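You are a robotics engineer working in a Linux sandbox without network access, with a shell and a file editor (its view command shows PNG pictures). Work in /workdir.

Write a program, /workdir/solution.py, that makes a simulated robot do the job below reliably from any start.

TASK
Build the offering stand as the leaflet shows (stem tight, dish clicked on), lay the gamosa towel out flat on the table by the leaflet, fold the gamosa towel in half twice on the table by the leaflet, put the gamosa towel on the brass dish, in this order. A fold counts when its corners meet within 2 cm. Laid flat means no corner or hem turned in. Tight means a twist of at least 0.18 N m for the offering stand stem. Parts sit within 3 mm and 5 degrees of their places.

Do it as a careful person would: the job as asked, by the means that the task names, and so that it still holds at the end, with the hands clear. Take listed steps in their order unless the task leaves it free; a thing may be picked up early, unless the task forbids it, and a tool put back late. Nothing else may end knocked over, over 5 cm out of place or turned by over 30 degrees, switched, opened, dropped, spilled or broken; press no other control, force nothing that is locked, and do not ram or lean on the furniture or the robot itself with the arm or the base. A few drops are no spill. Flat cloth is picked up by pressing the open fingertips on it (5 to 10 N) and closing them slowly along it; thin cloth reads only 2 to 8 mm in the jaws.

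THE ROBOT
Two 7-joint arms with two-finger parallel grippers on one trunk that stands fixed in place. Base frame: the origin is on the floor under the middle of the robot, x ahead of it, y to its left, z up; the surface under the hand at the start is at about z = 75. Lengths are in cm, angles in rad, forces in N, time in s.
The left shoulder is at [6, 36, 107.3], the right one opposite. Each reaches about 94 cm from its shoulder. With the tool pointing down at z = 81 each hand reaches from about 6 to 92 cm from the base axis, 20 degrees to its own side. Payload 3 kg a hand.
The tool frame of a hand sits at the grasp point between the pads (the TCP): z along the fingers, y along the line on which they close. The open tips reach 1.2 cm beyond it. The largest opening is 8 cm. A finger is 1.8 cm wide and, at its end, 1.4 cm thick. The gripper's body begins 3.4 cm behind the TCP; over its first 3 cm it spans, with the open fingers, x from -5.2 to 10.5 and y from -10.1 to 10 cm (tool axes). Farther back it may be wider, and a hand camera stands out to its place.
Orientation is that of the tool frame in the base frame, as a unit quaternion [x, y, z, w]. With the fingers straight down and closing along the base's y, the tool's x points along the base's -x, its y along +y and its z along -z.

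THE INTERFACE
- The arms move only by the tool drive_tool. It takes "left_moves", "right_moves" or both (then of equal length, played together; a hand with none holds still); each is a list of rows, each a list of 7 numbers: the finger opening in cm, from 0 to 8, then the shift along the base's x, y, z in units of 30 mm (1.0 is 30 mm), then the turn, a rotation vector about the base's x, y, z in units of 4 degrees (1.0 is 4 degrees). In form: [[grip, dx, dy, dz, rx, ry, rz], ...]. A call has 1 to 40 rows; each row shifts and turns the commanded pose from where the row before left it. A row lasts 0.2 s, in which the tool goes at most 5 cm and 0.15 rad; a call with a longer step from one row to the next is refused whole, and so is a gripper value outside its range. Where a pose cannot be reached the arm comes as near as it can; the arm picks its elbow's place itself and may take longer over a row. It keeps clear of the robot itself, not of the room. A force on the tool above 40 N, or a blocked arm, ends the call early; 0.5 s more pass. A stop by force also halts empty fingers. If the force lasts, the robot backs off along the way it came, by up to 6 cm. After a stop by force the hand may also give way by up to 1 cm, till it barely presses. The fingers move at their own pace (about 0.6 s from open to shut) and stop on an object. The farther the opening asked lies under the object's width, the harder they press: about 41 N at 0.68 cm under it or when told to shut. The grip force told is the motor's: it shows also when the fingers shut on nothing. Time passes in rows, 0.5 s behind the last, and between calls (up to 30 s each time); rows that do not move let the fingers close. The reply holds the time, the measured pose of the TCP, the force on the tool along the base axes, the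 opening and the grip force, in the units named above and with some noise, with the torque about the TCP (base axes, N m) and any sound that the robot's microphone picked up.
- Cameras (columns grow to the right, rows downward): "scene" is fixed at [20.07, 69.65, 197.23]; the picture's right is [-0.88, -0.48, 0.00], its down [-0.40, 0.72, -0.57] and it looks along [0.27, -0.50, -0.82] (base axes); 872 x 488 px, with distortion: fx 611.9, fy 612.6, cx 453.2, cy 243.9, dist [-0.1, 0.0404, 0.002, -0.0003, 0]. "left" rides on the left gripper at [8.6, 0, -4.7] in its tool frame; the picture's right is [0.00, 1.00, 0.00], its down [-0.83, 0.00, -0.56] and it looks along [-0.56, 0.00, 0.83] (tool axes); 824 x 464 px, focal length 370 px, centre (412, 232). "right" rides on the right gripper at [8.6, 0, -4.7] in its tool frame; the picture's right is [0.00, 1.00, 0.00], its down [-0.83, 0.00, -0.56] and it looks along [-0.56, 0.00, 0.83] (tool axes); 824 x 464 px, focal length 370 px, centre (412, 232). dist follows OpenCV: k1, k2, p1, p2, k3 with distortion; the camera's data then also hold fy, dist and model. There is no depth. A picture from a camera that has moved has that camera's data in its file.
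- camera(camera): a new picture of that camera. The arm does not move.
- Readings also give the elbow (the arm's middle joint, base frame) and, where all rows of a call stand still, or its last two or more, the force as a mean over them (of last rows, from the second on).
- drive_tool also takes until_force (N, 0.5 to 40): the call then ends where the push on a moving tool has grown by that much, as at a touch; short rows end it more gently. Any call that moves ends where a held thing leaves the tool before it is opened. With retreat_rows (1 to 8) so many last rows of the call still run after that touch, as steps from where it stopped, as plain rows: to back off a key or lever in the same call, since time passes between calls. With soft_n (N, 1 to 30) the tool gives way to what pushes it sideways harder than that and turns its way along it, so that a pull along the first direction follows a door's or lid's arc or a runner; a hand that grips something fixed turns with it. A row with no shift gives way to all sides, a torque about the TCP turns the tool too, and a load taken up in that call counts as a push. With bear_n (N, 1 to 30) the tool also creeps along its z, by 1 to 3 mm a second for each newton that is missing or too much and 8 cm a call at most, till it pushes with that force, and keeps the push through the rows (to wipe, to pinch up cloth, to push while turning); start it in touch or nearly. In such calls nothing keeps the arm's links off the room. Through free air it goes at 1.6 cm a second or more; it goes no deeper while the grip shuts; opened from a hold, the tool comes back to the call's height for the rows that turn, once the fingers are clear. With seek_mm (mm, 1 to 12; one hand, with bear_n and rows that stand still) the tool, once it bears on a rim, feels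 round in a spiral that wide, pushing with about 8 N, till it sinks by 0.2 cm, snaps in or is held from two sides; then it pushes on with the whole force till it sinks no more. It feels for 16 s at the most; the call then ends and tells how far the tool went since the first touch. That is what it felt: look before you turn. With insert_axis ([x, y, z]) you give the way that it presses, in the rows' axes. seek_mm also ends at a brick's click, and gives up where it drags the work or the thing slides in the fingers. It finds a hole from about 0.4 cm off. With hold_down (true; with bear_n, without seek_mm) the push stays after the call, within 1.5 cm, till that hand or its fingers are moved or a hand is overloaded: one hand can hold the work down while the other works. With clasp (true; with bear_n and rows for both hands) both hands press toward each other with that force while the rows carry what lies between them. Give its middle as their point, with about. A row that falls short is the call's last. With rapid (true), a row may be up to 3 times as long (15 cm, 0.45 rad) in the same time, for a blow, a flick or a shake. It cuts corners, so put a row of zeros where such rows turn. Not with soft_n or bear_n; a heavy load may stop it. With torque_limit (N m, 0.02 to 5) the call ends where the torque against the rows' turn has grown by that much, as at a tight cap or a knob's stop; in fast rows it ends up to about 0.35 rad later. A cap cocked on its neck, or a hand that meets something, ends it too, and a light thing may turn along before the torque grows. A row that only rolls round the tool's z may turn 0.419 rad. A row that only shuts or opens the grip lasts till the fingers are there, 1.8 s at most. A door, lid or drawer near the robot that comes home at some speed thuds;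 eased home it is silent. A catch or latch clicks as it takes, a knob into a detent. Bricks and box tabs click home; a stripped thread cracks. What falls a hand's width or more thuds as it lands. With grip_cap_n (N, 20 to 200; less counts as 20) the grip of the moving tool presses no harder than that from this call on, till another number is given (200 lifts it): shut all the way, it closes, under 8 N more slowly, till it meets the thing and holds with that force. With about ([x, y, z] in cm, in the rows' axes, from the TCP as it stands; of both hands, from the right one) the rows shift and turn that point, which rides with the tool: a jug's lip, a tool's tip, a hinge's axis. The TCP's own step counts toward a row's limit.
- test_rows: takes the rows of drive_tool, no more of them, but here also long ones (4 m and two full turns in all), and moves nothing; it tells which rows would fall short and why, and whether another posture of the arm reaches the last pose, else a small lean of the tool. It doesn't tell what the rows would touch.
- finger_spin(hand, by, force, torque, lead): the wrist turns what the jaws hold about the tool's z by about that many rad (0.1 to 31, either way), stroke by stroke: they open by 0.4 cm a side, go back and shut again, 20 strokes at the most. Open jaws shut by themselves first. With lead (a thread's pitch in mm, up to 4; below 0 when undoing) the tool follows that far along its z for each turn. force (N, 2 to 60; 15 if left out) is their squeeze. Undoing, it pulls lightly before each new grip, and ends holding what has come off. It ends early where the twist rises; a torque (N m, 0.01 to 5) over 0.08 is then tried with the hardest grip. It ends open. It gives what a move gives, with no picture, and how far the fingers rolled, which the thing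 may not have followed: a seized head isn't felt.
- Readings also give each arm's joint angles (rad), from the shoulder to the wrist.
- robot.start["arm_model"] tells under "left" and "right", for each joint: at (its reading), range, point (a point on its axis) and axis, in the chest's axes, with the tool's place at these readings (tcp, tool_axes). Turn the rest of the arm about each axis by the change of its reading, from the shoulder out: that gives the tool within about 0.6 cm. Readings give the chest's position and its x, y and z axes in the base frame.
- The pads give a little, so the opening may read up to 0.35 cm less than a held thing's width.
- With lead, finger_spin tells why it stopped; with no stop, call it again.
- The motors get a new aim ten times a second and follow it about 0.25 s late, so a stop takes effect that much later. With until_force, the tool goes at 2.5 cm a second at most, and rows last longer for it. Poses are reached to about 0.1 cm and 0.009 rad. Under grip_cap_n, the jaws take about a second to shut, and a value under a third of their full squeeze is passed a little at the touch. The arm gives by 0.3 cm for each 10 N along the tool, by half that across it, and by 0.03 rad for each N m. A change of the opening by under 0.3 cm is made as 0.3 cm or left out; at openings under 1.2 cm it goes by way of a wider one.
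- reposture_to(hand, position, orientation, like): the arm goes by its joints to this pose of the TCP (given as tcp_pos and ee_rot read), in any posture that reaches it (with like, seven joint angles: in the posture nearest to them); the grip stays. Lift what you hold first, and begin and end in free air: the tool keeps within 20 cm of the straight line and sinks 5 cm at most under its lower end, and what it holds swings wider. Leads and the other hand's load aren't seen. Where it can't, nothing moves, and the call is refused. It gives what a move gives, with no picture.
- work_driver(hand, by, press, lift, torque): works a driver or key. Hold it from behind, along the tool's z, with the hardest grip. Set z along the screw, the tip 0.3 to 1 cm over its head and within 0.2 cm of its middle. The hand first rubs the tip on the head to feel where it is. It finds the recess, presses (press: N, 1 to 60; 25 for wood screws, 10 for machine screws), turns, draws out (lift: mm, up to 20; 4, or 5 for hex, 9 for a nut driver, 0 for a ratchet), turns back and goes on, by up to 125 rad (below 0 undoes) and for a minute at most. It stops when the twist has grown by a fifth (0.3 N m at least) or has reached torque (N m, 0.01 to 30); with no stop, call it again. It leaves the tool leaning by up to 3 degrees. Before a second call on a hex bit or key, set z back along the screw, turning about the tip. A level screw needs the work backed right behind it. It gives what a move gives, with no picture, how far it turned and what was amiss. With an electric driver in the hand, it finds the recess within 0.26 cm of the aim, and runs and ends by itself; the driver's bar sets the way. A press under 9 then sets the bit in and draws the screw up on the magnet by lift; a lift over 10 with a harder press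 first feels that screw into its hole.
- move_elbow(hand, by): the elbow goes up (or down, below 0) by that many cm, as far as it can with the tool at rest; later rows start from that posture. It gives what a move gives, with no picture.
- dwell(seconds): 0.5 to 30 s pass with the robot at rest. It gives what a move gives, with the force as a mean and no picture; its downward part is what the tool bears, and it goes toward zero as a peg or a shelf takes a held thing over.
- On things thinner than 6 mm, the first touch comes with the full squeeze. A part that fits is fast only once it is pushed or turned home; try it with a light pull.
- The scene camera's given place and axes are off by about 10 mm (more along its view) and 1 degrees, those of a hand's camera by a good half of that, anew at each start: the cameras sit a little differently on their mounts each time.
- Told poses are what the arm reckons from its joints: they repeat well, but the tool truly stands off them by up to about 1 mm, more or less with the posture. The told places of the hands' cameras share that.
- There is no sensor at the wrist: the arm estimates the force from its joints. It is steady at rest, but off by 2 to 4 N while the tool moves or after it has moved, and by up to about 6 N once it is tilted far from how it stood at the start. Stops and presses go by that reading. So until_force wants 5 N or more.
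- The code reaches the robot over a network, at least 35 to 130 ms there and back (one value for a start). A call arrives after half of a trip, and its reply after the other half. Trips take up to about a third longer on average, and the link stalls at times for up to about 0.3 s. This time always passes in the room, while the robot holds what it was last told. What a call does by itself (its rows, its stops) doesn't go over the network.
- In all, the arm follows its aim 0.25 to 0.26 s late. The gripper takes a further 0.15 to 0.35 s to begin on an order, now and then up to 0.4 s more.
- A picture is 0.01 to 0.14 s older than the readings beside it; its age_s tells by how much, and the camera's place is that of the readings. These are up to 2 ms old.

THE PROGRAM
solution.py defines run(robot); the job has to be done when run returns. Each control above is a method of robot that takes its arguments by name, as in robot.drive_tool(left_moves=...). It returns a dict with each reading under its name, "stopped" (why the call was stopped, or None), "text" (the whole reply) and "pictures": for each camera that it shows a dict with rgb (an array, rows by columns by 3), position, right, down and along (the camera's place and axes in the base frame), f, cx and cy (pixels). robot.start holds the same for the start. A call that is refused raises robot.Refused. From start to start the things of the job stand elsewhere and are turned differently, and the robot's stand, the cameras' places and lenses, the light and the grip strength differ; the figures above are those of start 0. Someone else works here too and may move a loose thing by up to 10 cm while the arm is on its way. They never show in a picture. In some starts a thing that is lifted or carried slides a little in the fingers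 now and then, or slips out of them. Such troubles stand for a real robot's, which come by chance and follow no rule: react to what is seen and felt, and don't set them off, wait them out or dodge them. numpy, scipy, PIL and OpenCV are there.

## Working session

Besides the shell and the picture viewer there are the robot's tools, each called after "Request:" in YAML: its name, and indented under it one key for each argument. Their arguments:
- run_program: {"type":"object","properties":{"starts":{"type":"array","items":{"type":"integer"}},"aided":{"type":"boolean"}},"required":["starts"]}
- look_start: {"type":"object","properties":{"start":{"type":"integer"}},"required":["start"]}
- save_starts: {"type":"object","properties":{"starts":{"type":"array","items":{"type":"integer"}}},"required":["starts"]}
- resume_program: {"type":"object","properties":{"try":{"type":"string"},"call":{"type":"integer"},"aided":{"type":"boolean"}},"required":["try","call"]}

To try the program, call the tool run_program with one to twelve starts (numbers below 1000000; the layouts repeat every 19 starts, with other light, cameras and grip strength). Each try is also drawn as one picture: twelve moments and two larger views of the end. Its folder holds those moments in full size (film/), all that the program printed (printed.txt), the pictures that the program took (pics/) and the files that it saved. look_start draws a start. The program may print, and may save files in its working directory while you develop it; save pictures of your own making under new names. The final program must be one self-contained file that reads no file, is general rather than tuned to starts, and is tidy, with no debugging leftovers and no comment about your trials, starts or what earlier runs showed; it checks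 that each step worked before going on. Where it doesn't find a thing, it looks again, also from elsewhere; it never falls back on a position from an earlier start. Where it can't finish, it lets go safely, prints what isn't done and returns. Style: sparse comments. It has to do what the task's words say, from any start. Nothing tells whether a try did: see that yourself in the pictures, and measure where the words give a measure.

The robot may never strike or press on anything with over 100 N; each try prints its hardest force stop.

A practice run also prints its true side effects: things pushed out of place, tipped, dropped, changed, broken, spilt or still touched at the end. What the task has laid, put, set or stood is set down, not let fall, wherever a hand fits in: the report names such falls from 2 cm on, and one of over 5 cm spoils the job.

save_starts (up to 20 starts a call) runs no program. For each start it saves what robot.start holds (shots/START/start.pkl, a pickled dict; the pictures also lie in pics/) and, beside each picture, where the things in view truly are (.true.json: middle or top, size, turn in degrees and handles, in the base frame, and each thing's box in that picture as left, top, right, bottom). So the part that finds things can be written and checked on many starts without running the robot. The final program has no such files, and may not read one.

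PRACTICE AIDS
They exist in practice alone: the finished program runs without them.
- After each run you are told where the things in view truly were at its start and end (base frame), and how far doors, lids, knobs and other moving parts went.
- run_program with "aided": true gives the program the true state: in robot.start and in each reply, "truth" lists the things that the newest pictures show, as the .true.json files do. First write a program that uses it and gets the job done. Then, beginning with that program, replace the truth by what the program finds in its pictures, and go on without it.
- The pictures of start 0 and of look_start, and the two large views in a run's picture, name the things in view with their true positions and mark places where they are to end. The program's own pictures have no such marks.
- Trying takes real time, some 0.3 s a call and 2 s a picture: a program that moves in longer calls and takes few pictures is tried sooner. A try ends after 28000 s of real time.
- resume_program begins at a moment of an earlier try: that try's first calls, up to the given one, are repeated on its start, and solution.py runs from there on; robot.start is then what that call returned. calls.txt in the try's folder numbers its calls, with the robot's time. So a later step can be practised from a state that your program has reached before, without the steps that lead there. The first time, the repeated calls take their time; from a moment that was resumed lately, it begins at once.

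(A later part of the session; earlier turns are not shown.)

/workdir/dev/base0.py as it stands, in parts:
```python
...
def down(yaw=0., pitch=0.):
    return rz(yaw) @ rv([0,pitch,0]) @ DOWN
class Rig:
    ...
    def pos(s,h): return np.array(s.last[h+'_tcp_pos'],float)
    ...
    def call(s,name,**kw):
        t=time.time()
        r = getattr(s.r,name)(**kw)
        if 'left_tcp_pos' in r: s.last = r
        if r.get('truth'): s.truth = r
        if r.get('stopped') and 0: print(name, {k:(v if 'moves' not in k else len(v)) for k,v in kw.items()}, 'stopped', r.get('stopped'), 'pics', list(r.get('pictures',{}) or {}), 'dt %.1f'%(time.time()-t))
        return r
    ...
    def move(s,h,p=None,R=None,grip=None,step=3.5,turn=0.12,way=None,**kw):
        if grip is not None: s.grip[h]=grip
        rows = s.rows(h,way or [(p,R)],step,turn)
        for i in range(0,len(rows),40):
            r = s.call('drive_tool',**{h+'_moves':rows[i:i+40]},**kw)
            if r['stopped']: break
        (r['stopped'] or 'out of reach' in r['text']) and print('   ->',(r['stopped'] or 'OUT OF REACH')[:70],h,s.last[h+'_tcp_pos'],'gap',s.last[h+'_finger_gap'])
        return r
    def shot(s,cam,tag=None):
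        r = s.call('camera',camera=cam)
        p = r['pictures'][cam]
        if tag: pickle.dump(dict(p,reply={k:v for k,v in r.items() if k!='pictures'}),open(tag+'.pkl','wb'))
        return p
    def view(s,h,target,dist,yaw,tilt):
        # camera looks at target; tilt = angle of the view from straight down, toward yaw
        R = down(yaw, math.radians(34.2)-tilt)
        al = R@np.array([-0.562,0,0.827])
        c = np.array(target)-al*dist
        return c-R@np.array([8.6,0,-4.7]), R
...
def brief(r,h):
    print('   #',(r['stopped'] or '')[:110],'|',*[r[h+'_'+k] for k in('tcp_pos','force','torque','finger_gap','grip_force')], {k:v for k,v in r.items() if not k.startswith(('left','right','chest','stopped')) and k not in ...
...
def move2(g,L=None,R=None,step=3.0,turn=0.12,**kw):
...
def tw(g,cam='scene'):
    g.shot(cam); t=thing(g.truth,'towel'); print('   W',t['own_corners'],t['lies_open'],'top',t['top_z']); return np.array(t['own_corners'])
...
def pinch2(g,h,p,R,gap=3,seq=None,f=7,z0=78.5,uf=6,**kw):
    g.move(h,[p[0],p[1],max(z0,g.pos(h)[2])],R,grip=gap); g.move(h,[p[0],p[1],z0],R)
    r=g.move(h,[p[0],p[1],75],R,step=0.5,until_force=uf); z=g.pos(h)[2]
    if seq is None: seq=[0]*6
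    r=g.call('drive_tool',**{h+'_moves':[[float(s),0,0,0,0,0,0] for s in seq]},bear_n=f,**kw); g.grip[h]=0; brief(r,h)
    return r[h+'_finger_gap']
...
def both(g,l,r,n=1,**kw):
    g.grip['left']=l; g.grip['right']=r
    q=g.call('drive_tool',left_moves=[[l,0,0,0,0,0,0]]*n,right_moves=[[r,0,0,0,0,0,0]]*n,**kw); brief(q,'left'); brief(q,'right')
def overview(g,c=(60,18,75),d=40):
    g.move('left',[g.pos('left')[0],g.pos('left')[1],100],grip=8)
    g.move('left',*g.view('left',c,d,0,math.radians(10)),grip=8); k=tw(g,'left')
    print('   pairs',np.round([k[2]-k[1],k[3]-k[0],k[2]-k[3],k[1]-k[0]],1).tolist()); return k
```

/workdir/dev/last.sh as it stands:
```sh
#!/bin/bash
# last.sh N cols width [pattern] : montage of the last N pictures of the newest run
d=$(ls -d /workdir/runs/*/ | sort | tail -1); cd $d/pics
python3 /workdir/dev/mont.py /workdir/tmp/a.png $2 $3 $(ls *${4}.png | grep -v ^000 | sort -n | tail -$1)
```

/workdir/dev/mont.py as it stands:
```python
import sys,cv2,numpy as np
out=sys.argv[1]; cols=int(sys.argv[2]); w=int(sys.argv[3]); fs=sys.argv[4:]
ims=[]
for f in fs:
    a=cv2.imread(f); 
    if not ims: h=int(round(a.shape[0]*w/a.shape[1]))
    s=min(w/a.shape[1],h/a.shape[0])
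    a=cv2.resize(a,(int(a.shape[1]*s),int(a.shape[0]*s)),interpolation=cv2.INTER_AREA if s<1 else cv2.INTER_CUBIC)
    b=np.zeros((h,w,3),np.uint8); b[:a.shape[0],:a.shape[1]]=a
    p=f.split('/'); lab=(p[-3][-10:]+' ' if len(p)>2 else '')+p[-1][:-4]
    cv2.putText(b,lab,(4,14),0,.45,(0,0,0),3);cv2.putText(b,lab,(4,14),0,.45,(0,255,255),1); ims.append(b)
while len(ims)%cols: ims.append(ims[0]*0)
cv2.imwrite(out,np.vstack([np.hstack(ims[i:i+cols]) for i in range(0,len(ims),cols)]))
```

Request:
resume_program:
  try: "019_start2"
  call: 220
  aided: true

```text
start 2: the program ran to its end; ended at 388 s after 32 calls; force stops 0; side effects: none; picture: runs/022_start2/film.png
truly, at the start (base frame, cm): offering stand foot middle [65.0, -30.5, 80.3], turned -90.0 degrees; petal ring middle [48.4, -17.5, 75.6], turned 8.0 degrees; silver collar middle [50.0, -28.1, 76.0], turned 5.0 degrees; offering stand stem middle [49.0, -37.4, 77.4], turned -170.0 degrees; brass dish middle [64.0, -4.0, 76.7], turned -90.0 degrees; gamosa towel middle [57.5, 26.8, 76.9], its own corners [[51.3, 30.7, 76.1], [51.1, 17.8, 78.3], [60.0, 12.0, 76.1], [63.4, 31.8, 75.1]], 28% lying open; table by the leaflet top [64.5, 0.0, 75.0], turned -90.0 degrees; brass dish top [64.0, -4.0, 76.5], turned -90.0 degrees; offering stand leaflet middle [90.0, 0.0, 88.3], turned -90.0 degrees
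truly, at the end (base frame, cm): offering stand foot middle [65.3, -31.2, 80.3], turned -93.0 degrees; petal ring middle [65.3, -31.3, 82.0], turned -1.0 degrees; silver collar middle [65.3, -31.2, 83.6], turned 1.0 degrees; brass dish middle [65.3, -31.2, 91.8], turned -87.0 degrees; gamosa towel middle [66.2, 17.0, 75.3], its own corners [[70.6, -4.2, 75.1], [71.7, 37.3, 75.1], [67.5, 36.8, 75.9], [65.5, -1.6, 75.9]], 45% lying open; table by the leaflet top [64.5, 0.0, 75.0], turned -90.0 degrees; brass dish top [65.3, -31.2, 91.5], turned -87.0 degrees; offering stand leaflet middle [90.0, 0.0, 88.3], turned -90.0 degrees
   W [[72.7, -3.5, 75.1], [72.1, 38.0, 75.1], [46.1, 36.8, 75.3], [46.5, -2.4, 75.1]] 0.98 top 76.6
   -> stopped in row 7 (left hand): the force on the tool changed by as much left [47.93, 34.9, 76.37] gap 4.0
   #  | [47.91, 34.79, 76.38] [-1.0, 1.0, 4.8] [0.06, -0.09, -0.02] 0.22 42.2 {'clock': 357.1}
   -> stopped in row 7 (right hand): the force on the tool changed by as muc right [49.14, -0.35, 76.36] gap 4.0
   #  | [49.12, -0.33, 76.34] [3.0, -0.1, 7.5] [-0.03, 0.05, 0.11] 0.26 42.1 {'clock': 366.8}
   =>   [58.34, 34.77, 86.49] [-3.1, -0.8, 0.0] 0.22 [59.25, -0.35, 86.42] [0.4, 0.8, -0.1] 0.26
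   W [[71.1, -4.1, 75.1], [70.6, 37.4, 75.1], [58.3, 36.7, 85.2], [58.2, -2.1, 84.2]] 0.53 top 86.9
   =>   [69.02, 34.86, 76.92] [-2.5, -0.4, 1.0] 0.22 [69.28, -0.4, 77.07] [2.2, 1.5, 0.9] 0.26
   W [[70.6, -4.2, 75.1], [71.7, 37.4, 75.1], [69.0, 36.8, 75.6], [67.9, -2.1, 75.4]] 0.45 top 77.5
   #  | [69.01, 34.82, 76.93] [-2.4, -0.4, 0.8] [0.13, -0.25, 0.0] 4.03 0.0 {'clock': 376.2}
   #  | [69.25, -0.43, 77.01] [2.6, 1.7, 0.6] [-0.14, 0.21, 0.05] 3.96 0.1 {'clock': 376.2}
   W [[70.6, -4.2, 75.1], [71.7, 37.3, 75.1], [67.5, 36.8, 75.9], [66.5, -2.1, 75.7]] 0.45 top 77.4
   =>   [68.81, 34.86, 84.97] [-2.1, 0.4, -0.7] 4.03 [69.32, -0.38, 85.03] [1.4, 0.2, 0.1] 3.96
   W [[70.6, -4.2, 75.1], [71.7, 37.3, 75.1], [67.5, 36.8, 75.9], [65.5, -1.6, 75.9]] 0.45 top 77.4
   W [[70.6, -4.2, 75.1], [71.7, 37.3, 75.1], [67.5, 36.8, 75.9], [65.5, -1.6, 75.9]] 0.45 top 77.4
   pairs [[-4.2, -0.5, 0.8], [-5.1, 2.6, 0.8], [2.0, 38.4, 0.0], [1.1, 41.5, 0.0]]
```

```bash
cd /workdir; bash dev/last.sh 11 4 412
```

```text
(no output)
```

View /workdir/tmp/a.png

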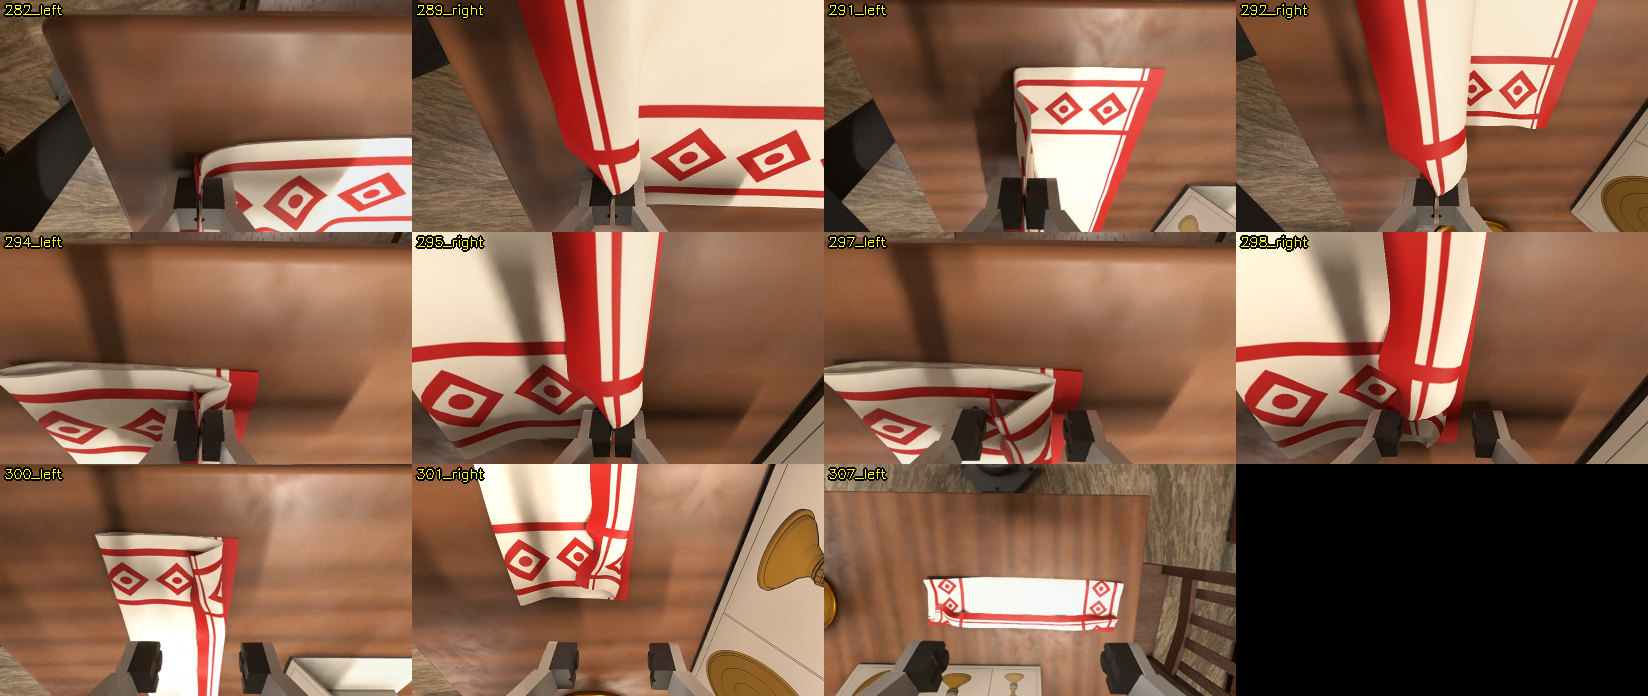

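```bash
cd /workdir/dev
cat >> base0.py <<'EOF'
def unpinch(g,h,gap=4,f=5):
    p=g.pos(h); g.move(h,[p[0],p[1],75],step=0.4,until_force=5)
    r=g.call('drive_tool',**{h+'_moves':[[gap/2,0,0,0,0,0,0],[gap,0,0,0,0,0,0]]},bear_n=f); g.grip[h]=gap; brief(r,h)
    g.move(h,g.pos(h)+[0,0,4],step=1.5)
EOF
cat > e16.py <<'EOF'
def run(robot):
    g = Rig(robot); g.truth=robot.start
    rad=math.radians
    k=tw(g,'left'); e=1.5
    R=down(0)
    pl=k[2,:2]+[e,-3.5]; pr=k[3,:2]+[e,3.5]
    g.move('left',[*pl,90],R); g.move('right',[*pr,105],R)
    pinch2(g,'left',pl,R,gap=4,seq=[4,2.5,0,0]); g.move('left',[*pl,77],step=1)
    pinch2(g,'right',pr,R,gap=4,seq=[4,2.5,0,0]); g.move('right',[*pr,77],step=1)
    yl,yr=pl[1]-.3,pr[1]+.3
    def go(*pts,step=1.5): move2(g,[([x,yl,z],R) for x,z in pts],[([x,yr,z],R) for x,z in pts],step=step)
    go((52,90),(50,103)); g.call('dwell',seconds=1); tw(g)
    go((48,102),(52,98.5)); tw(g); g.shot('left')
    go((66,87)); k=tw(g); g.shot('left'); g.shot('right')
    tl=k[1,:2]+[e,-3.5]; trr=k[0,:2]+[e,3.5]
    xm=(tl[0]+trr[0])/2
    go((xm+7,85),(xm+3,82)); tw(g);g.shot('left'); g.shot('right')
    move2(g,[([tl[0],yl,77.5],R)],[([trr[0],yr,77.5],R)],step=1.5); tw(g,'left'); g.shot('right')
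    unpinch(g,'left'); unpinch(g,'right'); tw(g,'left'); g.shot('right')
    g.move('right',[g.pos('right')[0],g.pos('right')[1],108]); g.move('right',[45,-20,110])
    overview(g,(55,18,75))
EOF
cat base0.py e16.py > ../solution.py
```

```text
(no output)
```

Request:
resume_program:
  try: "019_start2"
  call: 220
  aided: true

```text
start 2: the program ran to its end; ended at 413 s after 43 calls; force stops 0; side effects: none; picture: runs/023_start2/film.png
truly, at the start (base frame, cm): offering stand foot middle [65.0, -30.5, 80.3], turned -90.0 degrees; petal ring middle [48.4, -17.5, 75.6], turned 8.0 degrees; silver collar middle [50.0, -28.1, 76.0], turned 5.0 degrees; offering stand stem middle [49.0, -37.4, 77.4], turned -170.0 degrees; brass dish middle [64.0, -4.0, 76.7], turned -90.0 degrees; gamosa towel middle [57.5, 26.8, 76.9], its own corners [[51.3, 30.7, 76.1], [51.1, 17.8, 78.3], [60.0, 12.0, 76.1], [63.4, 31.8, 75.1]], 28% lying open; table by the leaflet top [64.5, 0.0, 75.0], turned -90.0 degrees; brass dish top [64.0, -4.0, 76.5], turned -90.0 degrees; offering stand leaflet middle [90.0, 0.0, 88.3], turned -90.0 degrees
truly, at the end (base frame, cm): offering stand foot middle [65.3, -31.2, 80.3], turned -93.0 degrees; petal ring middle [65.3, -31.3, 82.0], turned -1.0 degrees; silver collar middle [65.3, -31.2, 83.6], turned 1.0 degrees; brass dish middle [65.3, -31.2, 91.8], turned -87.0 degrees; gamosa towel middle [61.2, 18.2, 75.3], its own corners [[57.1, -2.7, 75.4], [53.3, 37.4, 75.1], [52.9, 35.9, 75.4], [55.8, 1.2, 75.1]], 49% lying open; table by the leaflet top [64.5, 0.0, 75.0], turned -90.0 degrees; brass dish top [65.3, -31.2, 91.5], turned -87.0 degrees
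   W [[72.7, -3.5, 75.1], [72.1, 38.0, 75.1], [46.1, 36.8, 75.3], [46.5, -2.4, 75.1]] 0.98 top 76.6
   -> stopped in row 6 (left hand): the force on the tool changed by as much left [47.64, 33.28, 76.42] gap 4.0
   #  | [47.65, 33.25, 76.41] [-2.5, 0.6, 3.6] [-0.04, -0.3, 0.01] 0.26 18.1 {'clock': 361.7}
   -> stopped in row 7 (right hand): the force on the tool changed by as muc right [48.04, 1.11, 76.37] gap 4.0
   #  | [48.01, 1.27, 76.38] [2.1, 3.0, 6.2] [0.1, 0.21, 0.02] 0.22 42.1 {'clock': 371.2}
   =>   [49.97, 33.0, 103.01] [-3.4, -1.9, -0.5] 0.26 [49.97, 1.31, 103.03] [1.5, 2.2, -0.1] 0.22
   W [[50.0, -3.7, 82.8], [53.7, 36.2, 80.0], [48.1, 33.1, 100.0], [47.6, 0.6, 101.9]] 0.2 top 103.4
   =>   [52.0, 32.94, 98.5] [-2.8, 0.1, 0.9] 0.26 [52.01, 1.39, 98.57] [0.5, 0.6, 0.6] 0.22
   W [[53.9, -4.1, 78.3], [54.9, 35.8, 75.4], [50.1, 33.0, 95.5], [49.7, 0.7, 97.5]] 0.19 top 98.9
   =>   [66.11, 33.0, 87.02] [-2.5, -0.7, 0.3] 0.26 [66.11, 1.43, 86.95] [0.4, 2.8, -0.4] 0.22
   W [[56.8, -4.2, 75.5], [53.8, 37.0, 75.1], [64.2, 33.2, 84.0], [63.8, 0.7, 85.9]] 0.55 top 87.3
   =>   [59.78, 33.05, 82.02] [-0.5, -0.9, -0.2] 0.26 [59.78, 1.37, 82.04] [2.2, 1.1, 0.1] 0.22
   W [[57.0, -4.1, 75.5], [53.8, 37.0, 75.1], [57.9, 33.1, 79.0], [57.4, 0.6, 81.0]] 0.5 top 82.4
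   =>   [55.3, 32.98, 77.54] [-1.7, 0.4, -0.3] 0.26 [58.26, 1.47, 77.37] [1.7, 1.8, 0.0] 0.22
   W [[57.6, -3.8, 75.5], [53.3, 37.4, 75.1], [53.2, 33.8, 75.1], [55.9, 0.7, 76.3]] 0.48 top 77.9
   -> stopped in row 5 (left hand): the force on the tool changed by as much left [55.33, 32.95, 76.54] gap 0.26
   #  | [55.33, 32.94, 76.52] [-2.3, -1.0, 3.7] [0.11, -0.16, 0.09] 3.92 0.1 {'clock': 390.7}
   -> stopped in row 4 (right hand): the force on the tool changed by as muc right [58.32, 1.45, 76.54] gap 0.22
   #  | [58.25, 1.4, 76.5] [0.4, 0.0, 2.9] [-0.06, 0.01, 0.09] 4.03 0.1 {'clock': 403.9}
   W [[57.1, -2.7, 75.4], [53.3, 37.4, 75.1], [52.9, 35.9, 75.4], [55.8, 1.2, 75.1]] 0.49 top 77.2
   W [[57.1, -2.7, 75.4], [53.3, 37.4, 75.1], [52.9, 35.9, 75.4], [55.8, 1.2, 75.1]] 0.49 top 77.2
   pairs [[-0.4, -1.5, 0.3], [-1.3, 3.9, -0.3], [-2.9, 34.7, 0.3], [-3.8, 40.1, -0.3]]
```

```bash
cd /workdir; bash dev/last.sh 14 4 412
```

```text
(no output)
```

View /workdir/tmp/a.png

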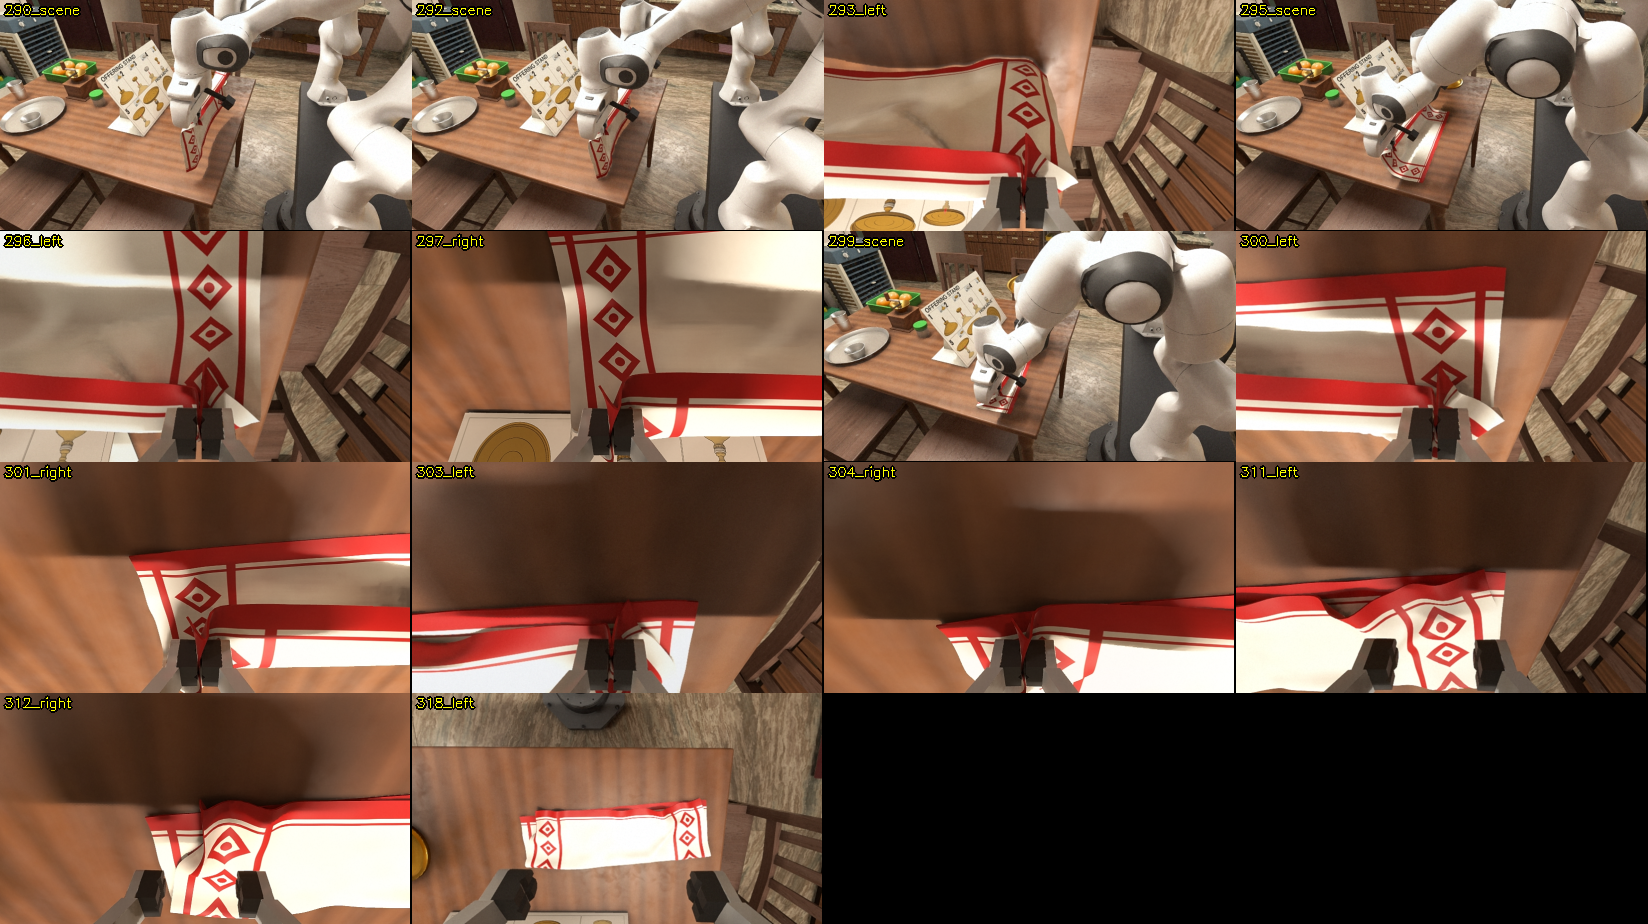

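```bash
cd /workdir/dev
cat > e17.py <<'EOF'
def run(robot):
    g = Rig(robot); g.truth=robot.start
    rad=math.radians
    k=tw(g,'left'); e=2.6/2**.5
    L=down(rad(-45)); R=down(rad(45))
    pl=k[2,:2]+[e,-e]; pr=k[3,:2]+[e,e]
    g.move('left',[*pl,90],L); g.move('right',[*pr,105],R)
    pinch2(g,'left',pl,L,gap=4,seq=[4,2.5,0,0]); g.move('left',[*pl,78],step=1); g.shot('left')
    pinch2(g,'right',pr,R,gap=4,seq=[4,2.5,0,0]); g.move('right',[*pr,78],step=1); tw(g,'right')
    yl,yr=pl[1]-.3,pr[1]+.3
    def go(*pts,step=1.5): move2(g,[([x,yl,z],L) for x,z in pts],[([x,yr,z],R) for x,z in pts],step=step)
    go((50,90),(44,103)); g.call('dwell',seconds=1); tw(g)
    go((44,101),(54,95)); tw(g); g.shot('left')
    go((65,86)); k=tw(g); g.shot('left'); g.shot('right')
    tl=k[1,:2]+[e,-e]; trr=k[0,:2]+[e,e]
    xm=(tl[0]+trr[0])/2
    go((xm+7,85),(xm+3,82)); k=tw(g);g.shot('left'); g.shot('right')
    tl=k[1,:2]+[e,-e]; trr=k[0,:2]+[e,e]; s=((tl+trr)/2)[1]-(yl+yr)/2
    move2(g,[([tl[0],yl+s,77.2],L)],[([trr[0],yr+s,77.2],R)],step=1.5); tw(g,'left'); g.shot('right')
    both(g,4,4,2); tw(g,'left'); g.shot('right')
    move2(g,[(g.pos('left')+[0,0,8],L)],[(g.pos('right')+[0,0,8],R)],step=1.5)
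    g.move('right',[g.pos('right')[0],g.pos('right')[1],108]); g.move('right',[45,-20,110])
    overview(g,(55,18,75))
EOF
cat base0.py e17.py > ../solution.py
```

```text
(no output)
```

Request:
resume_program:
  try: "019_start2"
  call: 220
  aided: true

```text
start 2: the program ran to its end; ended at 391 s after 41 calls; force stops 0; side effects: none; picture: runs/024_start2/film.png
truly, at the start (base frame, cm): offering stand foot middle [65.0, -30.5, 80.3], turned -90.0 degrees; petal ring middle [48.4, -17.5, 75.6], turned 8.0 degrees; silver collar middle [50.0, -28.1, 76.0], turned 5.0 degrees; offering stand stem middle [49.0, -37.4, 77.4], turned -170.0 degrees; brass dish middle [64.0, -4.0, 76.7], turned -90.0 degrees; gamosa towel middle [57.5, 26.8, 76.9], its own corners [[51.3, 30.7, 76.1], [51.1, 17.8, 78.3], [60.0, 12.0, 76.1], [63.4, 31.8, 75.1]], 28% lying open; table by the leaflet top [64.5, 0.0, 75.0], turned -90.0 degrees; brass dish top [64.0, -4.0, 76.5], turned -90.0 degrees; offering stand leaflet middle [90.0, 0.0, 88.3], turned -90.0 degrees
truly, at the end (base frame, cm): offering stand foot middle [65.3, -31.2, 80.3], turned -93.0 degrees; petal ring middle [65.3, -31.3, 82.0], turned -1.0 degrees; silver collar middle [65.3, -31.2, 83.6], turned 1.0 degrees; brass dish middle [65.3, -31.2, 91.8], turned -87.0 degrees; gamosa towel middle [56.7, 16.9, 75.3], its own corners [[48.8, -3.6, 75.3], [51.1, 37.7, 75.1], [51.0, 36.3, 76.9], [49.6, -1.4, 75.4]], 52% lying open; table by the leaflet top [64.5, 0.0, 75.0], turned -90.0 degrees; brass dish top [65.3, -31.2, 91.5], turned -87.0 degrees
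   W [[72.7, -3.5, 75.1], [72.1, 38.0, 75.1], [46.1, 36.8, 75.3], [46.5, -2.4, 75.1]] 0.98 top 76.6
   -> stopped in row 7 (left hand): the force on the tool changed by as much left [47.99, 35.02, 76.38] gap 4.0
   #  | [47.97, 34.99, 76.38] [-1.2, 0.4, 6.6] [0.05, -0.09, -0.04] 0.22 41.9 {'clock': 354.4}
   -> stopped in row 6 (right hand): the force on the tool changed by as muc right [48.28, -0.51, 76.41] gap 4.0
   #  | [48.34, -0.46, 76.41] [-0.8, 1.5, 7.6] [-0.15, 0.04, 0.08] 0.18 42.0 {'clock': 363.5}
   W [[71.9, -3.8, 75.1], [71.0, 37.9, 75.1], [46.0, 36.7, 77.8], [46.7, -1.6, 75.5]] 0.89 top 77.8
   =>   [43.99, 34.74, 103.01] [-2.6, -1.0, -1.2] 0.22 [44.0, -0.26, 102.98] [2.0, 1.5, -0.5] 0.18
   W [[46.3, -3.5, 78.9], [47.5, 37.1, 80.3], [42.1, 36.5, 103.1], [42.3, -1.1, 100.8]] 0.16 top 103.1
   =>   [53.97, 34.62, 95.03] [-3.4, -0.2, -1.5] 0.22 [53.99, -0.27, 95.04] [0.1, 1.3, 1.3] 0.18
   W [[49.1, -3.7, 75.3], [51.3, 37.7, 75.1], [52.1, 36.4, 95.1], [52.3, -1.2, 92.8]] 0.29 top 95.1
   =>   [64.97, 34.58, 86.0] [-3.0, -0.6, 0.0] 0.22 [65.02, -0.27, 86.06] [1.1, -0.5, 0.5] 0.18
   W [[49.2, -3.6, 75.4], [51.1, 37.8, 75.1], [63.1, 36.4, 86.1], [63.3, -1.2, 83.8]] 0.68 top 86.1
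   =>   [55.03, 34.69, 82.05] [-2.3, 1.2, -0.7] 0.22 [54.99, -0.29, 81.95] [0.3, 1.0, 1.0] 0.18
   W [[49.2, -3.6, 75.4], [51.1, 37.8, 75.1], [53.1, 36.4, 82.2], [53.4, -1.1, 79.5]] 0.54 top 82.2
   =>   [52.92, 34.51, 77.24] [-2.2, -0.2, 0.1] 0.22 [51.03, -0.37, 77.25] [2.7, 0.8, 1.2] 0.18
   W [[48.8, -3.6, 75.2], [51.1, 37.7, 75.1], [51.0, 36.3, 77.3], [49.6, -1.6, 75.3]] 0.51 top 77.5
   #  | [52.9, 34.49, 77.11] [-2.6, -0.2, 1.0] [0.01, -0.14, -0.05] 4.03 0.0 {'clock': 381.9}
   #  | [51.0, -0.34, 77.21] [2.6, 0.7, 1.0] [-0.06, 0.24, -0.04] 4.0 0.1 {'clock': 381.9}
   W [[48.8, -3.6, 75.3], [51.1, 37.7, 75.1], [51.0, 36.3, 76.9], [49.6, -1.4, 75.4]] 0.52 top 76.9
   =>   [52.86, 34.55, 85.1] [-3.8, 0.4, -1.0] 4.03 [51.01, -0.35, 85.15] [1.4, 0.3, 0.3] 4.0
   W [[48.8, -3.6, 75.3], [51.1, 37.7, 75.1], [51.0, 36.3, 76.9], [49.6, -1.4, 75.4]] 0.52 top 76.9
   pairs [[-0.1, -1.4, 1.8], [0.8, 2.2, 0.1], [1.4, 37.7, 1.5], [2.3, 41.3, -0.2]]
```

```bash
cd /workdir; bash dev/last.sh 16 4 412
```

```text
(no output)
```

View /workdir/tmp/a.png

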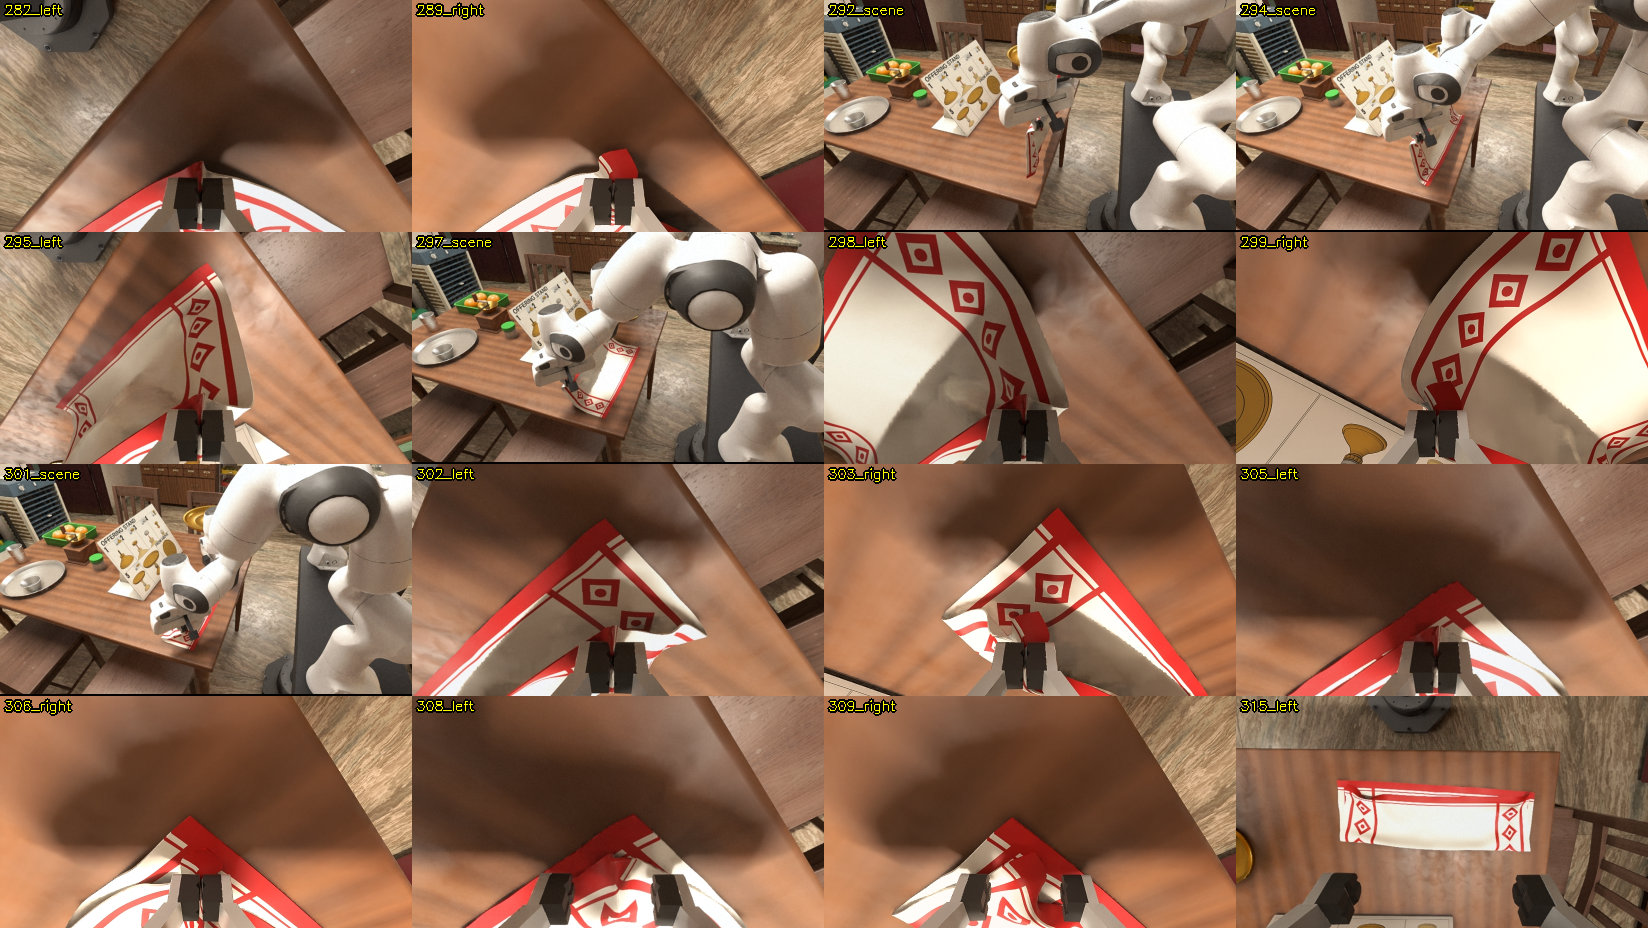

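```bash
cd /workdir/dev; cat >> base0.py <<'EOF'
def tension(g,want=2.5,n=8,d=0.3):
    for i in range(n):
        u=g.pos('left')-g.pos('right'); u/=np.linalg.norm(u)
        f=(np.array(g.last['right_force'])-np.array(g.last['left_force']))@u/2
        print('   tension %.1f at %.1f'%(f,np.linalg.norm(g.pos('left')-g.pos('right'))))
        if f>want: break
        g.call('drive_tool',left_moves=[[0,*(u*d/3),0,0,0],[0]*7],right_moves=[[0,*(-u*d/3),0,0,0],[0]*7])
def unpinch2(g,pl,pr,z,gap=4,n=4,**kw):
    move2(g,[([*g.pos('left')[:2],z],None)],[([*g.pos('right')[:2],z],None)],step=.5)
    dl=(np.array(pl)-g.pos('left')[:2])/n/3; dr=(np.array(pr)-g.pos('right')[:2])/n/3
    gs=np.linspace(0,gap,n+1)[1:]
    q=g.call('drive_tool',left_moves=[[float(x) for x in (s,*dl,0,0,0,0)] for s in gs],right_moves=[[float(x) for x in (s,*dr,0,0,0,0)] for s in gs],**kw)
    g.grip['left']=g.grip['right']=gap; brief(q,'left'); brief(q,'right')
EOF
cat > e18.py <<'EOF'
def run(robot):
    g = Rig(robot); g.truth=robot.start
    rad=math.radians; g.grip['left']=g.grip['right']=0
    e=2.6/2**.5
    L=down(rad(-45)); R=down(rad(45))
    tension(g)
    k=tw(g,'left')
    tl=k[1,:2]+[e,-e]; trr=k[0,:2]+[e,e]; u=(tl-trr)/np.linalg.norm(tl-trr); w=np.linalg.norm(g.pos('left')-g.pos('right'))
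    m=(tl+trr)/2+[0.8,0]
    move2(g,[([*(m+u*w/2),77.4],L)],[([*(m-u*w/2),77.4],R)],step=1.5); tw(g,'left'); g.shot('right')
    unpinch2(g,tl,trr,76.55); tw(g,'left'); g.shot('right')
    move2(g,[(g.pos('left')+[0,0,8],L)],[(g.pos('right')+[0,0,8],R)],step=1.5); tw(g,'left'); g.shot('right')
    g.move('right',[g.pos('right')[0],g.pos('right')[1],108]); g.move('right',[45,-20,110])
    overview(g,(55,18,75))
EOF
cat base0.py e18.py > ../solution.py; tail -22 ../runs/024_start2/calls.txt | tr '\n' ';'
```

```text
240 373.2 s camera;241 373.3 s camera;242 375.9 s drive_tool;243 375.9 s camera;244 376.0 s camera;245 376.1 s camera;246 378.5 s drive_tool;247 378.6 s camera;248 378.6 s camera;249 378.7 s camera;250 380.3 s drive_tool;251 380.4 s camera;252 380.5 s camera;253 381.9 s drive_tool;254 381.9 s camera;255 382.0 s camera;256 383.8 s drive_tool;257 385.8 s drive_tool;258 387.6 s drive_tool;259 389.1 s drive_tool;260 391.3 s drive_tool;261 391.4 s camera;
```

Request:
resume_program:
  try: "024_start2"
  call: 249
  aided: true

```text
start 2: the program ran to its end; ended at 394 s after 18 calls; force stops 0; side effects: none; picture: runs/025_start2/film.png
truly, at the start (base frame, cm): offering stand foot middle [65.0, -30.5, 80.3], turned -90.0 degrees; petal ring middle [48.4, -17.5, 75.6], turned 8.0 degrees; silver collar middle [50.0, -28.1, 76.0], turned 5.0 degrees; offering stand stem middle [49.0, -37.4, 77.4], turned -170.0 degrees; brass dish middle [64.0, -4.0, 76.7], turned -90.0 degrees; gamosa towel middle [57.5, 26.8, 76.9], its own corners [[51.3, 30.7, 76.1], [51.1, 17.8, 78.3], [60.0, 12.0, 76.1], [63.4, 31.8, 75.1]], 28% lying open; table by the leaflet top [64.5, 0.0, 75.0], turned -90.0 degrees; brass dish top [64.0,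 -4.0, 76.5], turned -90.0 degrees; offering stand leaflet middle [90.0, 0.0, 88.3], turned -90.0 degrees
truly, at the end (base frame, cm): offering stand foot middle [65.3, -31.2, 80.3], turned -93.0 degrees; petal ring middle [65.3, -31.3, 82.0], turned -1.0 degrees; silver collar middle [65.3, -31.2, 83.6], turned 1.0 degrees; brass dish middle [65.3, -31.2, 91.8], turned -87.0 degrees; gamosa towel middle [56.3, 15.9, 75.3], its own corners [[49.3, -4.7, 75.5], [50.8, 36.9, 75.1], [50.9, 36.3, 76.1], [50.9, -4.4, 75.3]], 52% lying open; table by the leaflet top [64.5, 0.0, 75.0], turned -90.0 degrees; brass dish top [65.3, -31.2, 91.5], turned -87.0 degrees
   tension -0.2 at 34.9
   tension 1.1 at 35.5
   tension 4.3 at 35.9
   W [[49.2, -3.6, 75.4], [51.1, 37.8, 75.1], [53.1, 37.0, 82.1], [53.3, -1.6, 79.6]] 0.51 top 82.1
   =>   [53.67, 35.09, 77.38] [-2.1, -5.0, -0.6] 0.22 [51.9, -0.84, 77.36] [2.1, 4.1, 0.4] 0.18
   W [[49.2, -3.6, 75.2], [51.1, 37.6, 75.1], [51.8, 36.9, 77.5], [50.5, -2.1, 75.3]] 0.51 top 77.7
   =>   [53.71, 35.03, 76.62] [-2.7, -4.9, 0.9] 0.22 [51.94, -0.9, 76.6] [0.3, 6.1, 1.3] 0.18
   #  | [52.95, 36.07, 76.58] [-2.0, -0.9, 0.5] [0.07, -0.16, 0.03] 4.03 0.2 {'clock': 384.7}
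   #  | [51.01, -1.86, 76.54] [3.0, 1.3, 3.2] [-0.09, 0.25, 0.06] 4.03 0.1 {'clock': 384.7}
   W [[49.3, -4.7, 75.4], [50.7, 37.1, 75.1], [50.9, 36.5, 76.0], [51.0, -4.4, 75.2]] 0.52 top 76.9
   =>   [52.93, 36.08, 84.51] [-1.6, -0.1, -0.9] 4.03 [50.98, -1.87, 84.52] [1.9, 1.1, 0.8] 4.03
   W [[49.3, -4.7, 75.5], [50.8, 36.9, 75.1], [50.9, 36.3, 76.1], [50.9, -4.4, 75.3]] 0.52 top 76.9
   W [[49.3, -4.7, 75.5], [50.8, 36.9, 75.1], [50.9, 36.3, 76.1], [50.9, -4.4, 75.3]] 0.52 top 76.9
   pairs [[0.1, -0.6, 1.0], [1.6, 0.3, -0.2], [0.0, 40.7, 0.8], [1.5, 41.6, -0.4]]
```

```bash
cd /workdir; bash dev/last.sh 8 4 412; tail -1 runs/025_start2/calls.txt
```

```text
267 394.4 s camera
```

View /workdir/tmp/a.png

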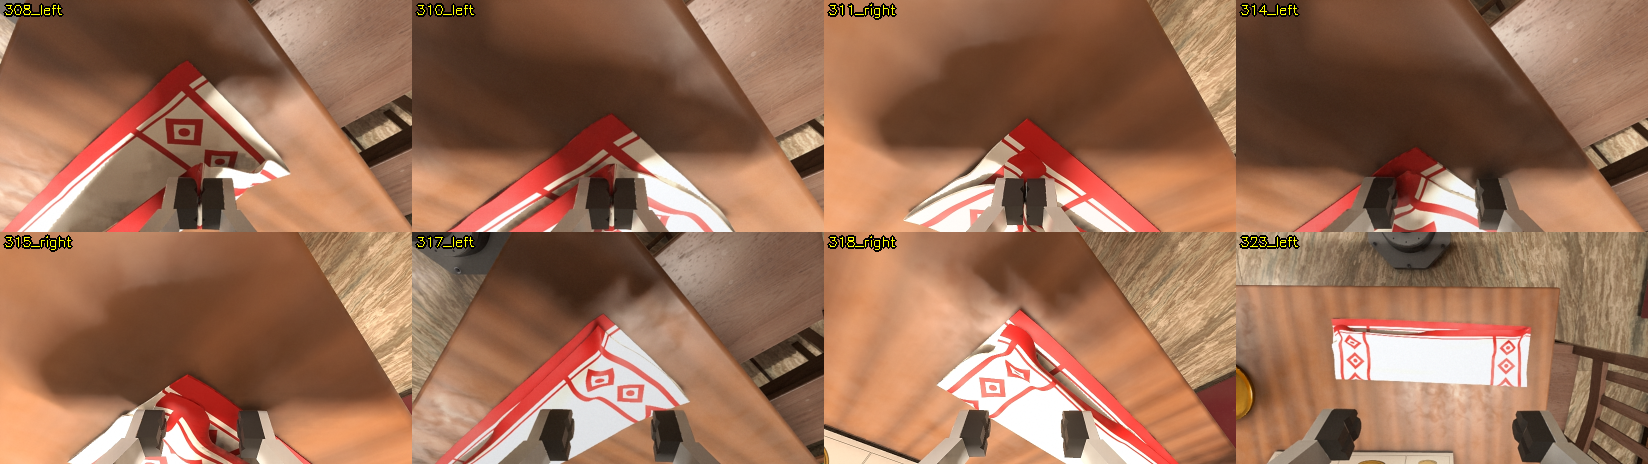

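```bash
cd /workdir/dev
cat > e19.py <<'EOF'
MODE='%s'
def run(robot):
    g = Rig(robot); g.truth=robot.start
    rad=math.radians; h='left'
    g.move('right',*g.view('right',[57,10,85],40,rad(60),rad(50)),grip=8)
    if MODE=='along': R=down(0); p=np.array([57,33.]); gap=5
    else: R=down(rad(-90)); p=np.array([57,35.]); gap=5
    g.move(h,[*p,90],R)
    pinch2(g,h,p,R,gap=gap,seq=[gap,gap/2,0,0]); g.move(h,[*p,80],step=1); tw(g,h); g.shot('right')
    g.move(h,way=[([57,28,95],R),([57,24,110],R),([57,28,120],R)],step=2); tw(g); g.shot('right')
    g.move(h,way=[([57,36,117],R),([57,24,109],R)],step=2); tw(g); g.shot('right')
    g.move(h,way=[([57,8,95],R)],step=2); k=tw(g); g.shot('right')
    y=(k[0,1]+k[3,1])/2
    g.move(h,way=[([57,y-14,90],R),([57,y-7,83],R)],step=1.5); k=tw(g,h);  g.shot('right')
    y=(k[0,1]+k[3,1])/2-(4 if MODE=='along' else 2)
    g.move(h,[57,y-(2 if MODE=='along' else 0),77.8],step=1.5); tw(g,h)
    g.move(h,[57,y-(2 if MODE=='along' else 0),75],step=.4,until_force=5)
    d=2/3/4 if MODE=='along' else 0
    r=g.call('drive_tool',left_moves=[[float(s),0,d,0,0,0,0] for s in np.linspace(0,gap,5)[1:]]); g.grip[h]=gap; brief(r,h); tw(g,h)
    overview(g,(57,20,75),30)
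EOF
sed "s/%s/along/" e19.py | cat base0.py - > ../solution.py
```

```text
(no output)
```

Request:
resume_program:
  try: "025_start2"
  call: 267
  aided: true

```text
start 2: the program ran to its end; ended at 435 s after 29 calls; force stops 0; side effects: none; picture: runs/026_start2/film.png
truly, at the start (base frame, cm): offering stand foot middle [65.0, -30.5, 80.3], turned -90.0 degrees; petal ring middle [48.4, -17.5, 75.6], turned 8.0 degrees; silver collar middle [50.0, -28.1, 76.0], turned 5.0 degrees; offering stand stem middle [49.0, -37.4, 77.4], turned -170.0 degrees; brass dish middle [64.0, -4.0, 76.7], turned -90.0 degrees; gamosa towel middle [57.5, 26.8, 76.9], its own corners [[51.3, 30.7, 76.1], [51.1, 17.8, 78.3], [60.0, 12.0, 76.1], [63.4, 31.8, 75.1]], 28% lying open; table by the leaflet top [64.5, 0.0, 75.0], turned -90.0 degrees; brass dish top [64.0, -4.0, 76.5], turned -90.0 degrees; offering stand leaflet middle [90.0, 0.0, 88.3], turned -90.0 degrees
truly, at the end (base frame, cm): offering stand foot middle [65.3, -31.2, 80.3], turned -93.0 degrees; petal ring middle [65.3, -31.3, 82.0], turned -1.0 degrees; silver collar middle [65.3, -31.2, 83.6], turned 1.0 degrees; brass dish middle [65.3, -31.2, 91.8], turned -87.0 degrees; gamosa towel middle [59.4, 20.8, 76.1], its own corners [[62.9, 36.2, 75.8], [67.3, 16.7, 75.1], [50.7, 31.2, 75.1], [51.4, 30.0, 75.1]], 29% lying open; table by the leaflet top [64.5, 0.0, 75.0], turned -90.0 degrees; brass dish top [65.3, -31.2, 91.5], turned -87.0 degrees; offering stand leaflet middle [90.0, 0.0, 88.3], turned -90.0 degrees
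   -> stopped in row 6 (left hand): the force on the tool changed by as much left [57.01, 33.03, 76.5] gap 5.0
   #  | [57.04, 33.06, 76.47] [-1.6, 2.1, 6.9] [0.03, -0.13, -0.01] 0.7 7.4 {'clock': 409.8}
   W [[49.3, -3.3, 75.4], [50.6, 37.6, 75.1], [51.7, 36.3, 78.8], [50.7, -2.8, 75.3]] 0.5 top 80.1
   W [[58.3, 28.7, 77.8], [65.4, 30.7, 103.8], [51.9, 31.1, 119.8], [51.9, 28.6, 82.5]] 0.11 top 120.7
   W [[61.6, 37.1, 75.6], [66.3, 27.7, 93.1], [51.8, 27.2, 108.5], [52.3, 31.1, 75.1]] 0.14 top 109.4
   W [[61.8, 35.8, 75.6], [63.5, 16.0, 79.7], [52.0, 11.3, 94.7], [51.7, 30.0, 75.1]] 0.31 top 95.5
   W [[61.9, 35.6, 75.6], [66.0, 15.5, 75.1], [51.4, 28.7, 82.0], [51.8, 30.0, 75.1]] 0.28 top 83.5
   W [[62.2, 35.9, 75.8], [66.9, 16.0, 75.1], [52.7, 30.5, 76.9], [51.5, 29.9, 75.1]] 0.29 top 79.7
   -> stopped in row 5 (left hand): the force on the tool changed by as much left [57.05, 26.8, 76.6] gap 0.22
   #  | [56.99, 28.76, 76.6] [-2.9, -1.8, -0.6] [0.18, -0.21, 0.04] 4.96 0.0 {'clock': 431.1}
   W [[62.9, 36.3, 75.8], [67.3, 16.7, 75.1], [50.7, 31.2, 75.1], [51.4, 30.0, 75.1]] 0.29 top 79.6
   W [[62.9, 36.2, 75.8], [67.3, 16.7, 75.1], [50.7, 31.2, 75.1], [51.4, 30.0, 75.1]] 0.29 top 79.6
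   pairs [[-16.6, 14.5, 0.0], [-11.5, -6.2, -0.7], [-0.7, 1.2, 0.0], [4.4, -19.5, -0.7]]
```

```bash
cd /workdir; bash dev/last.sh 13 4 412
```

```text
(no output)
```

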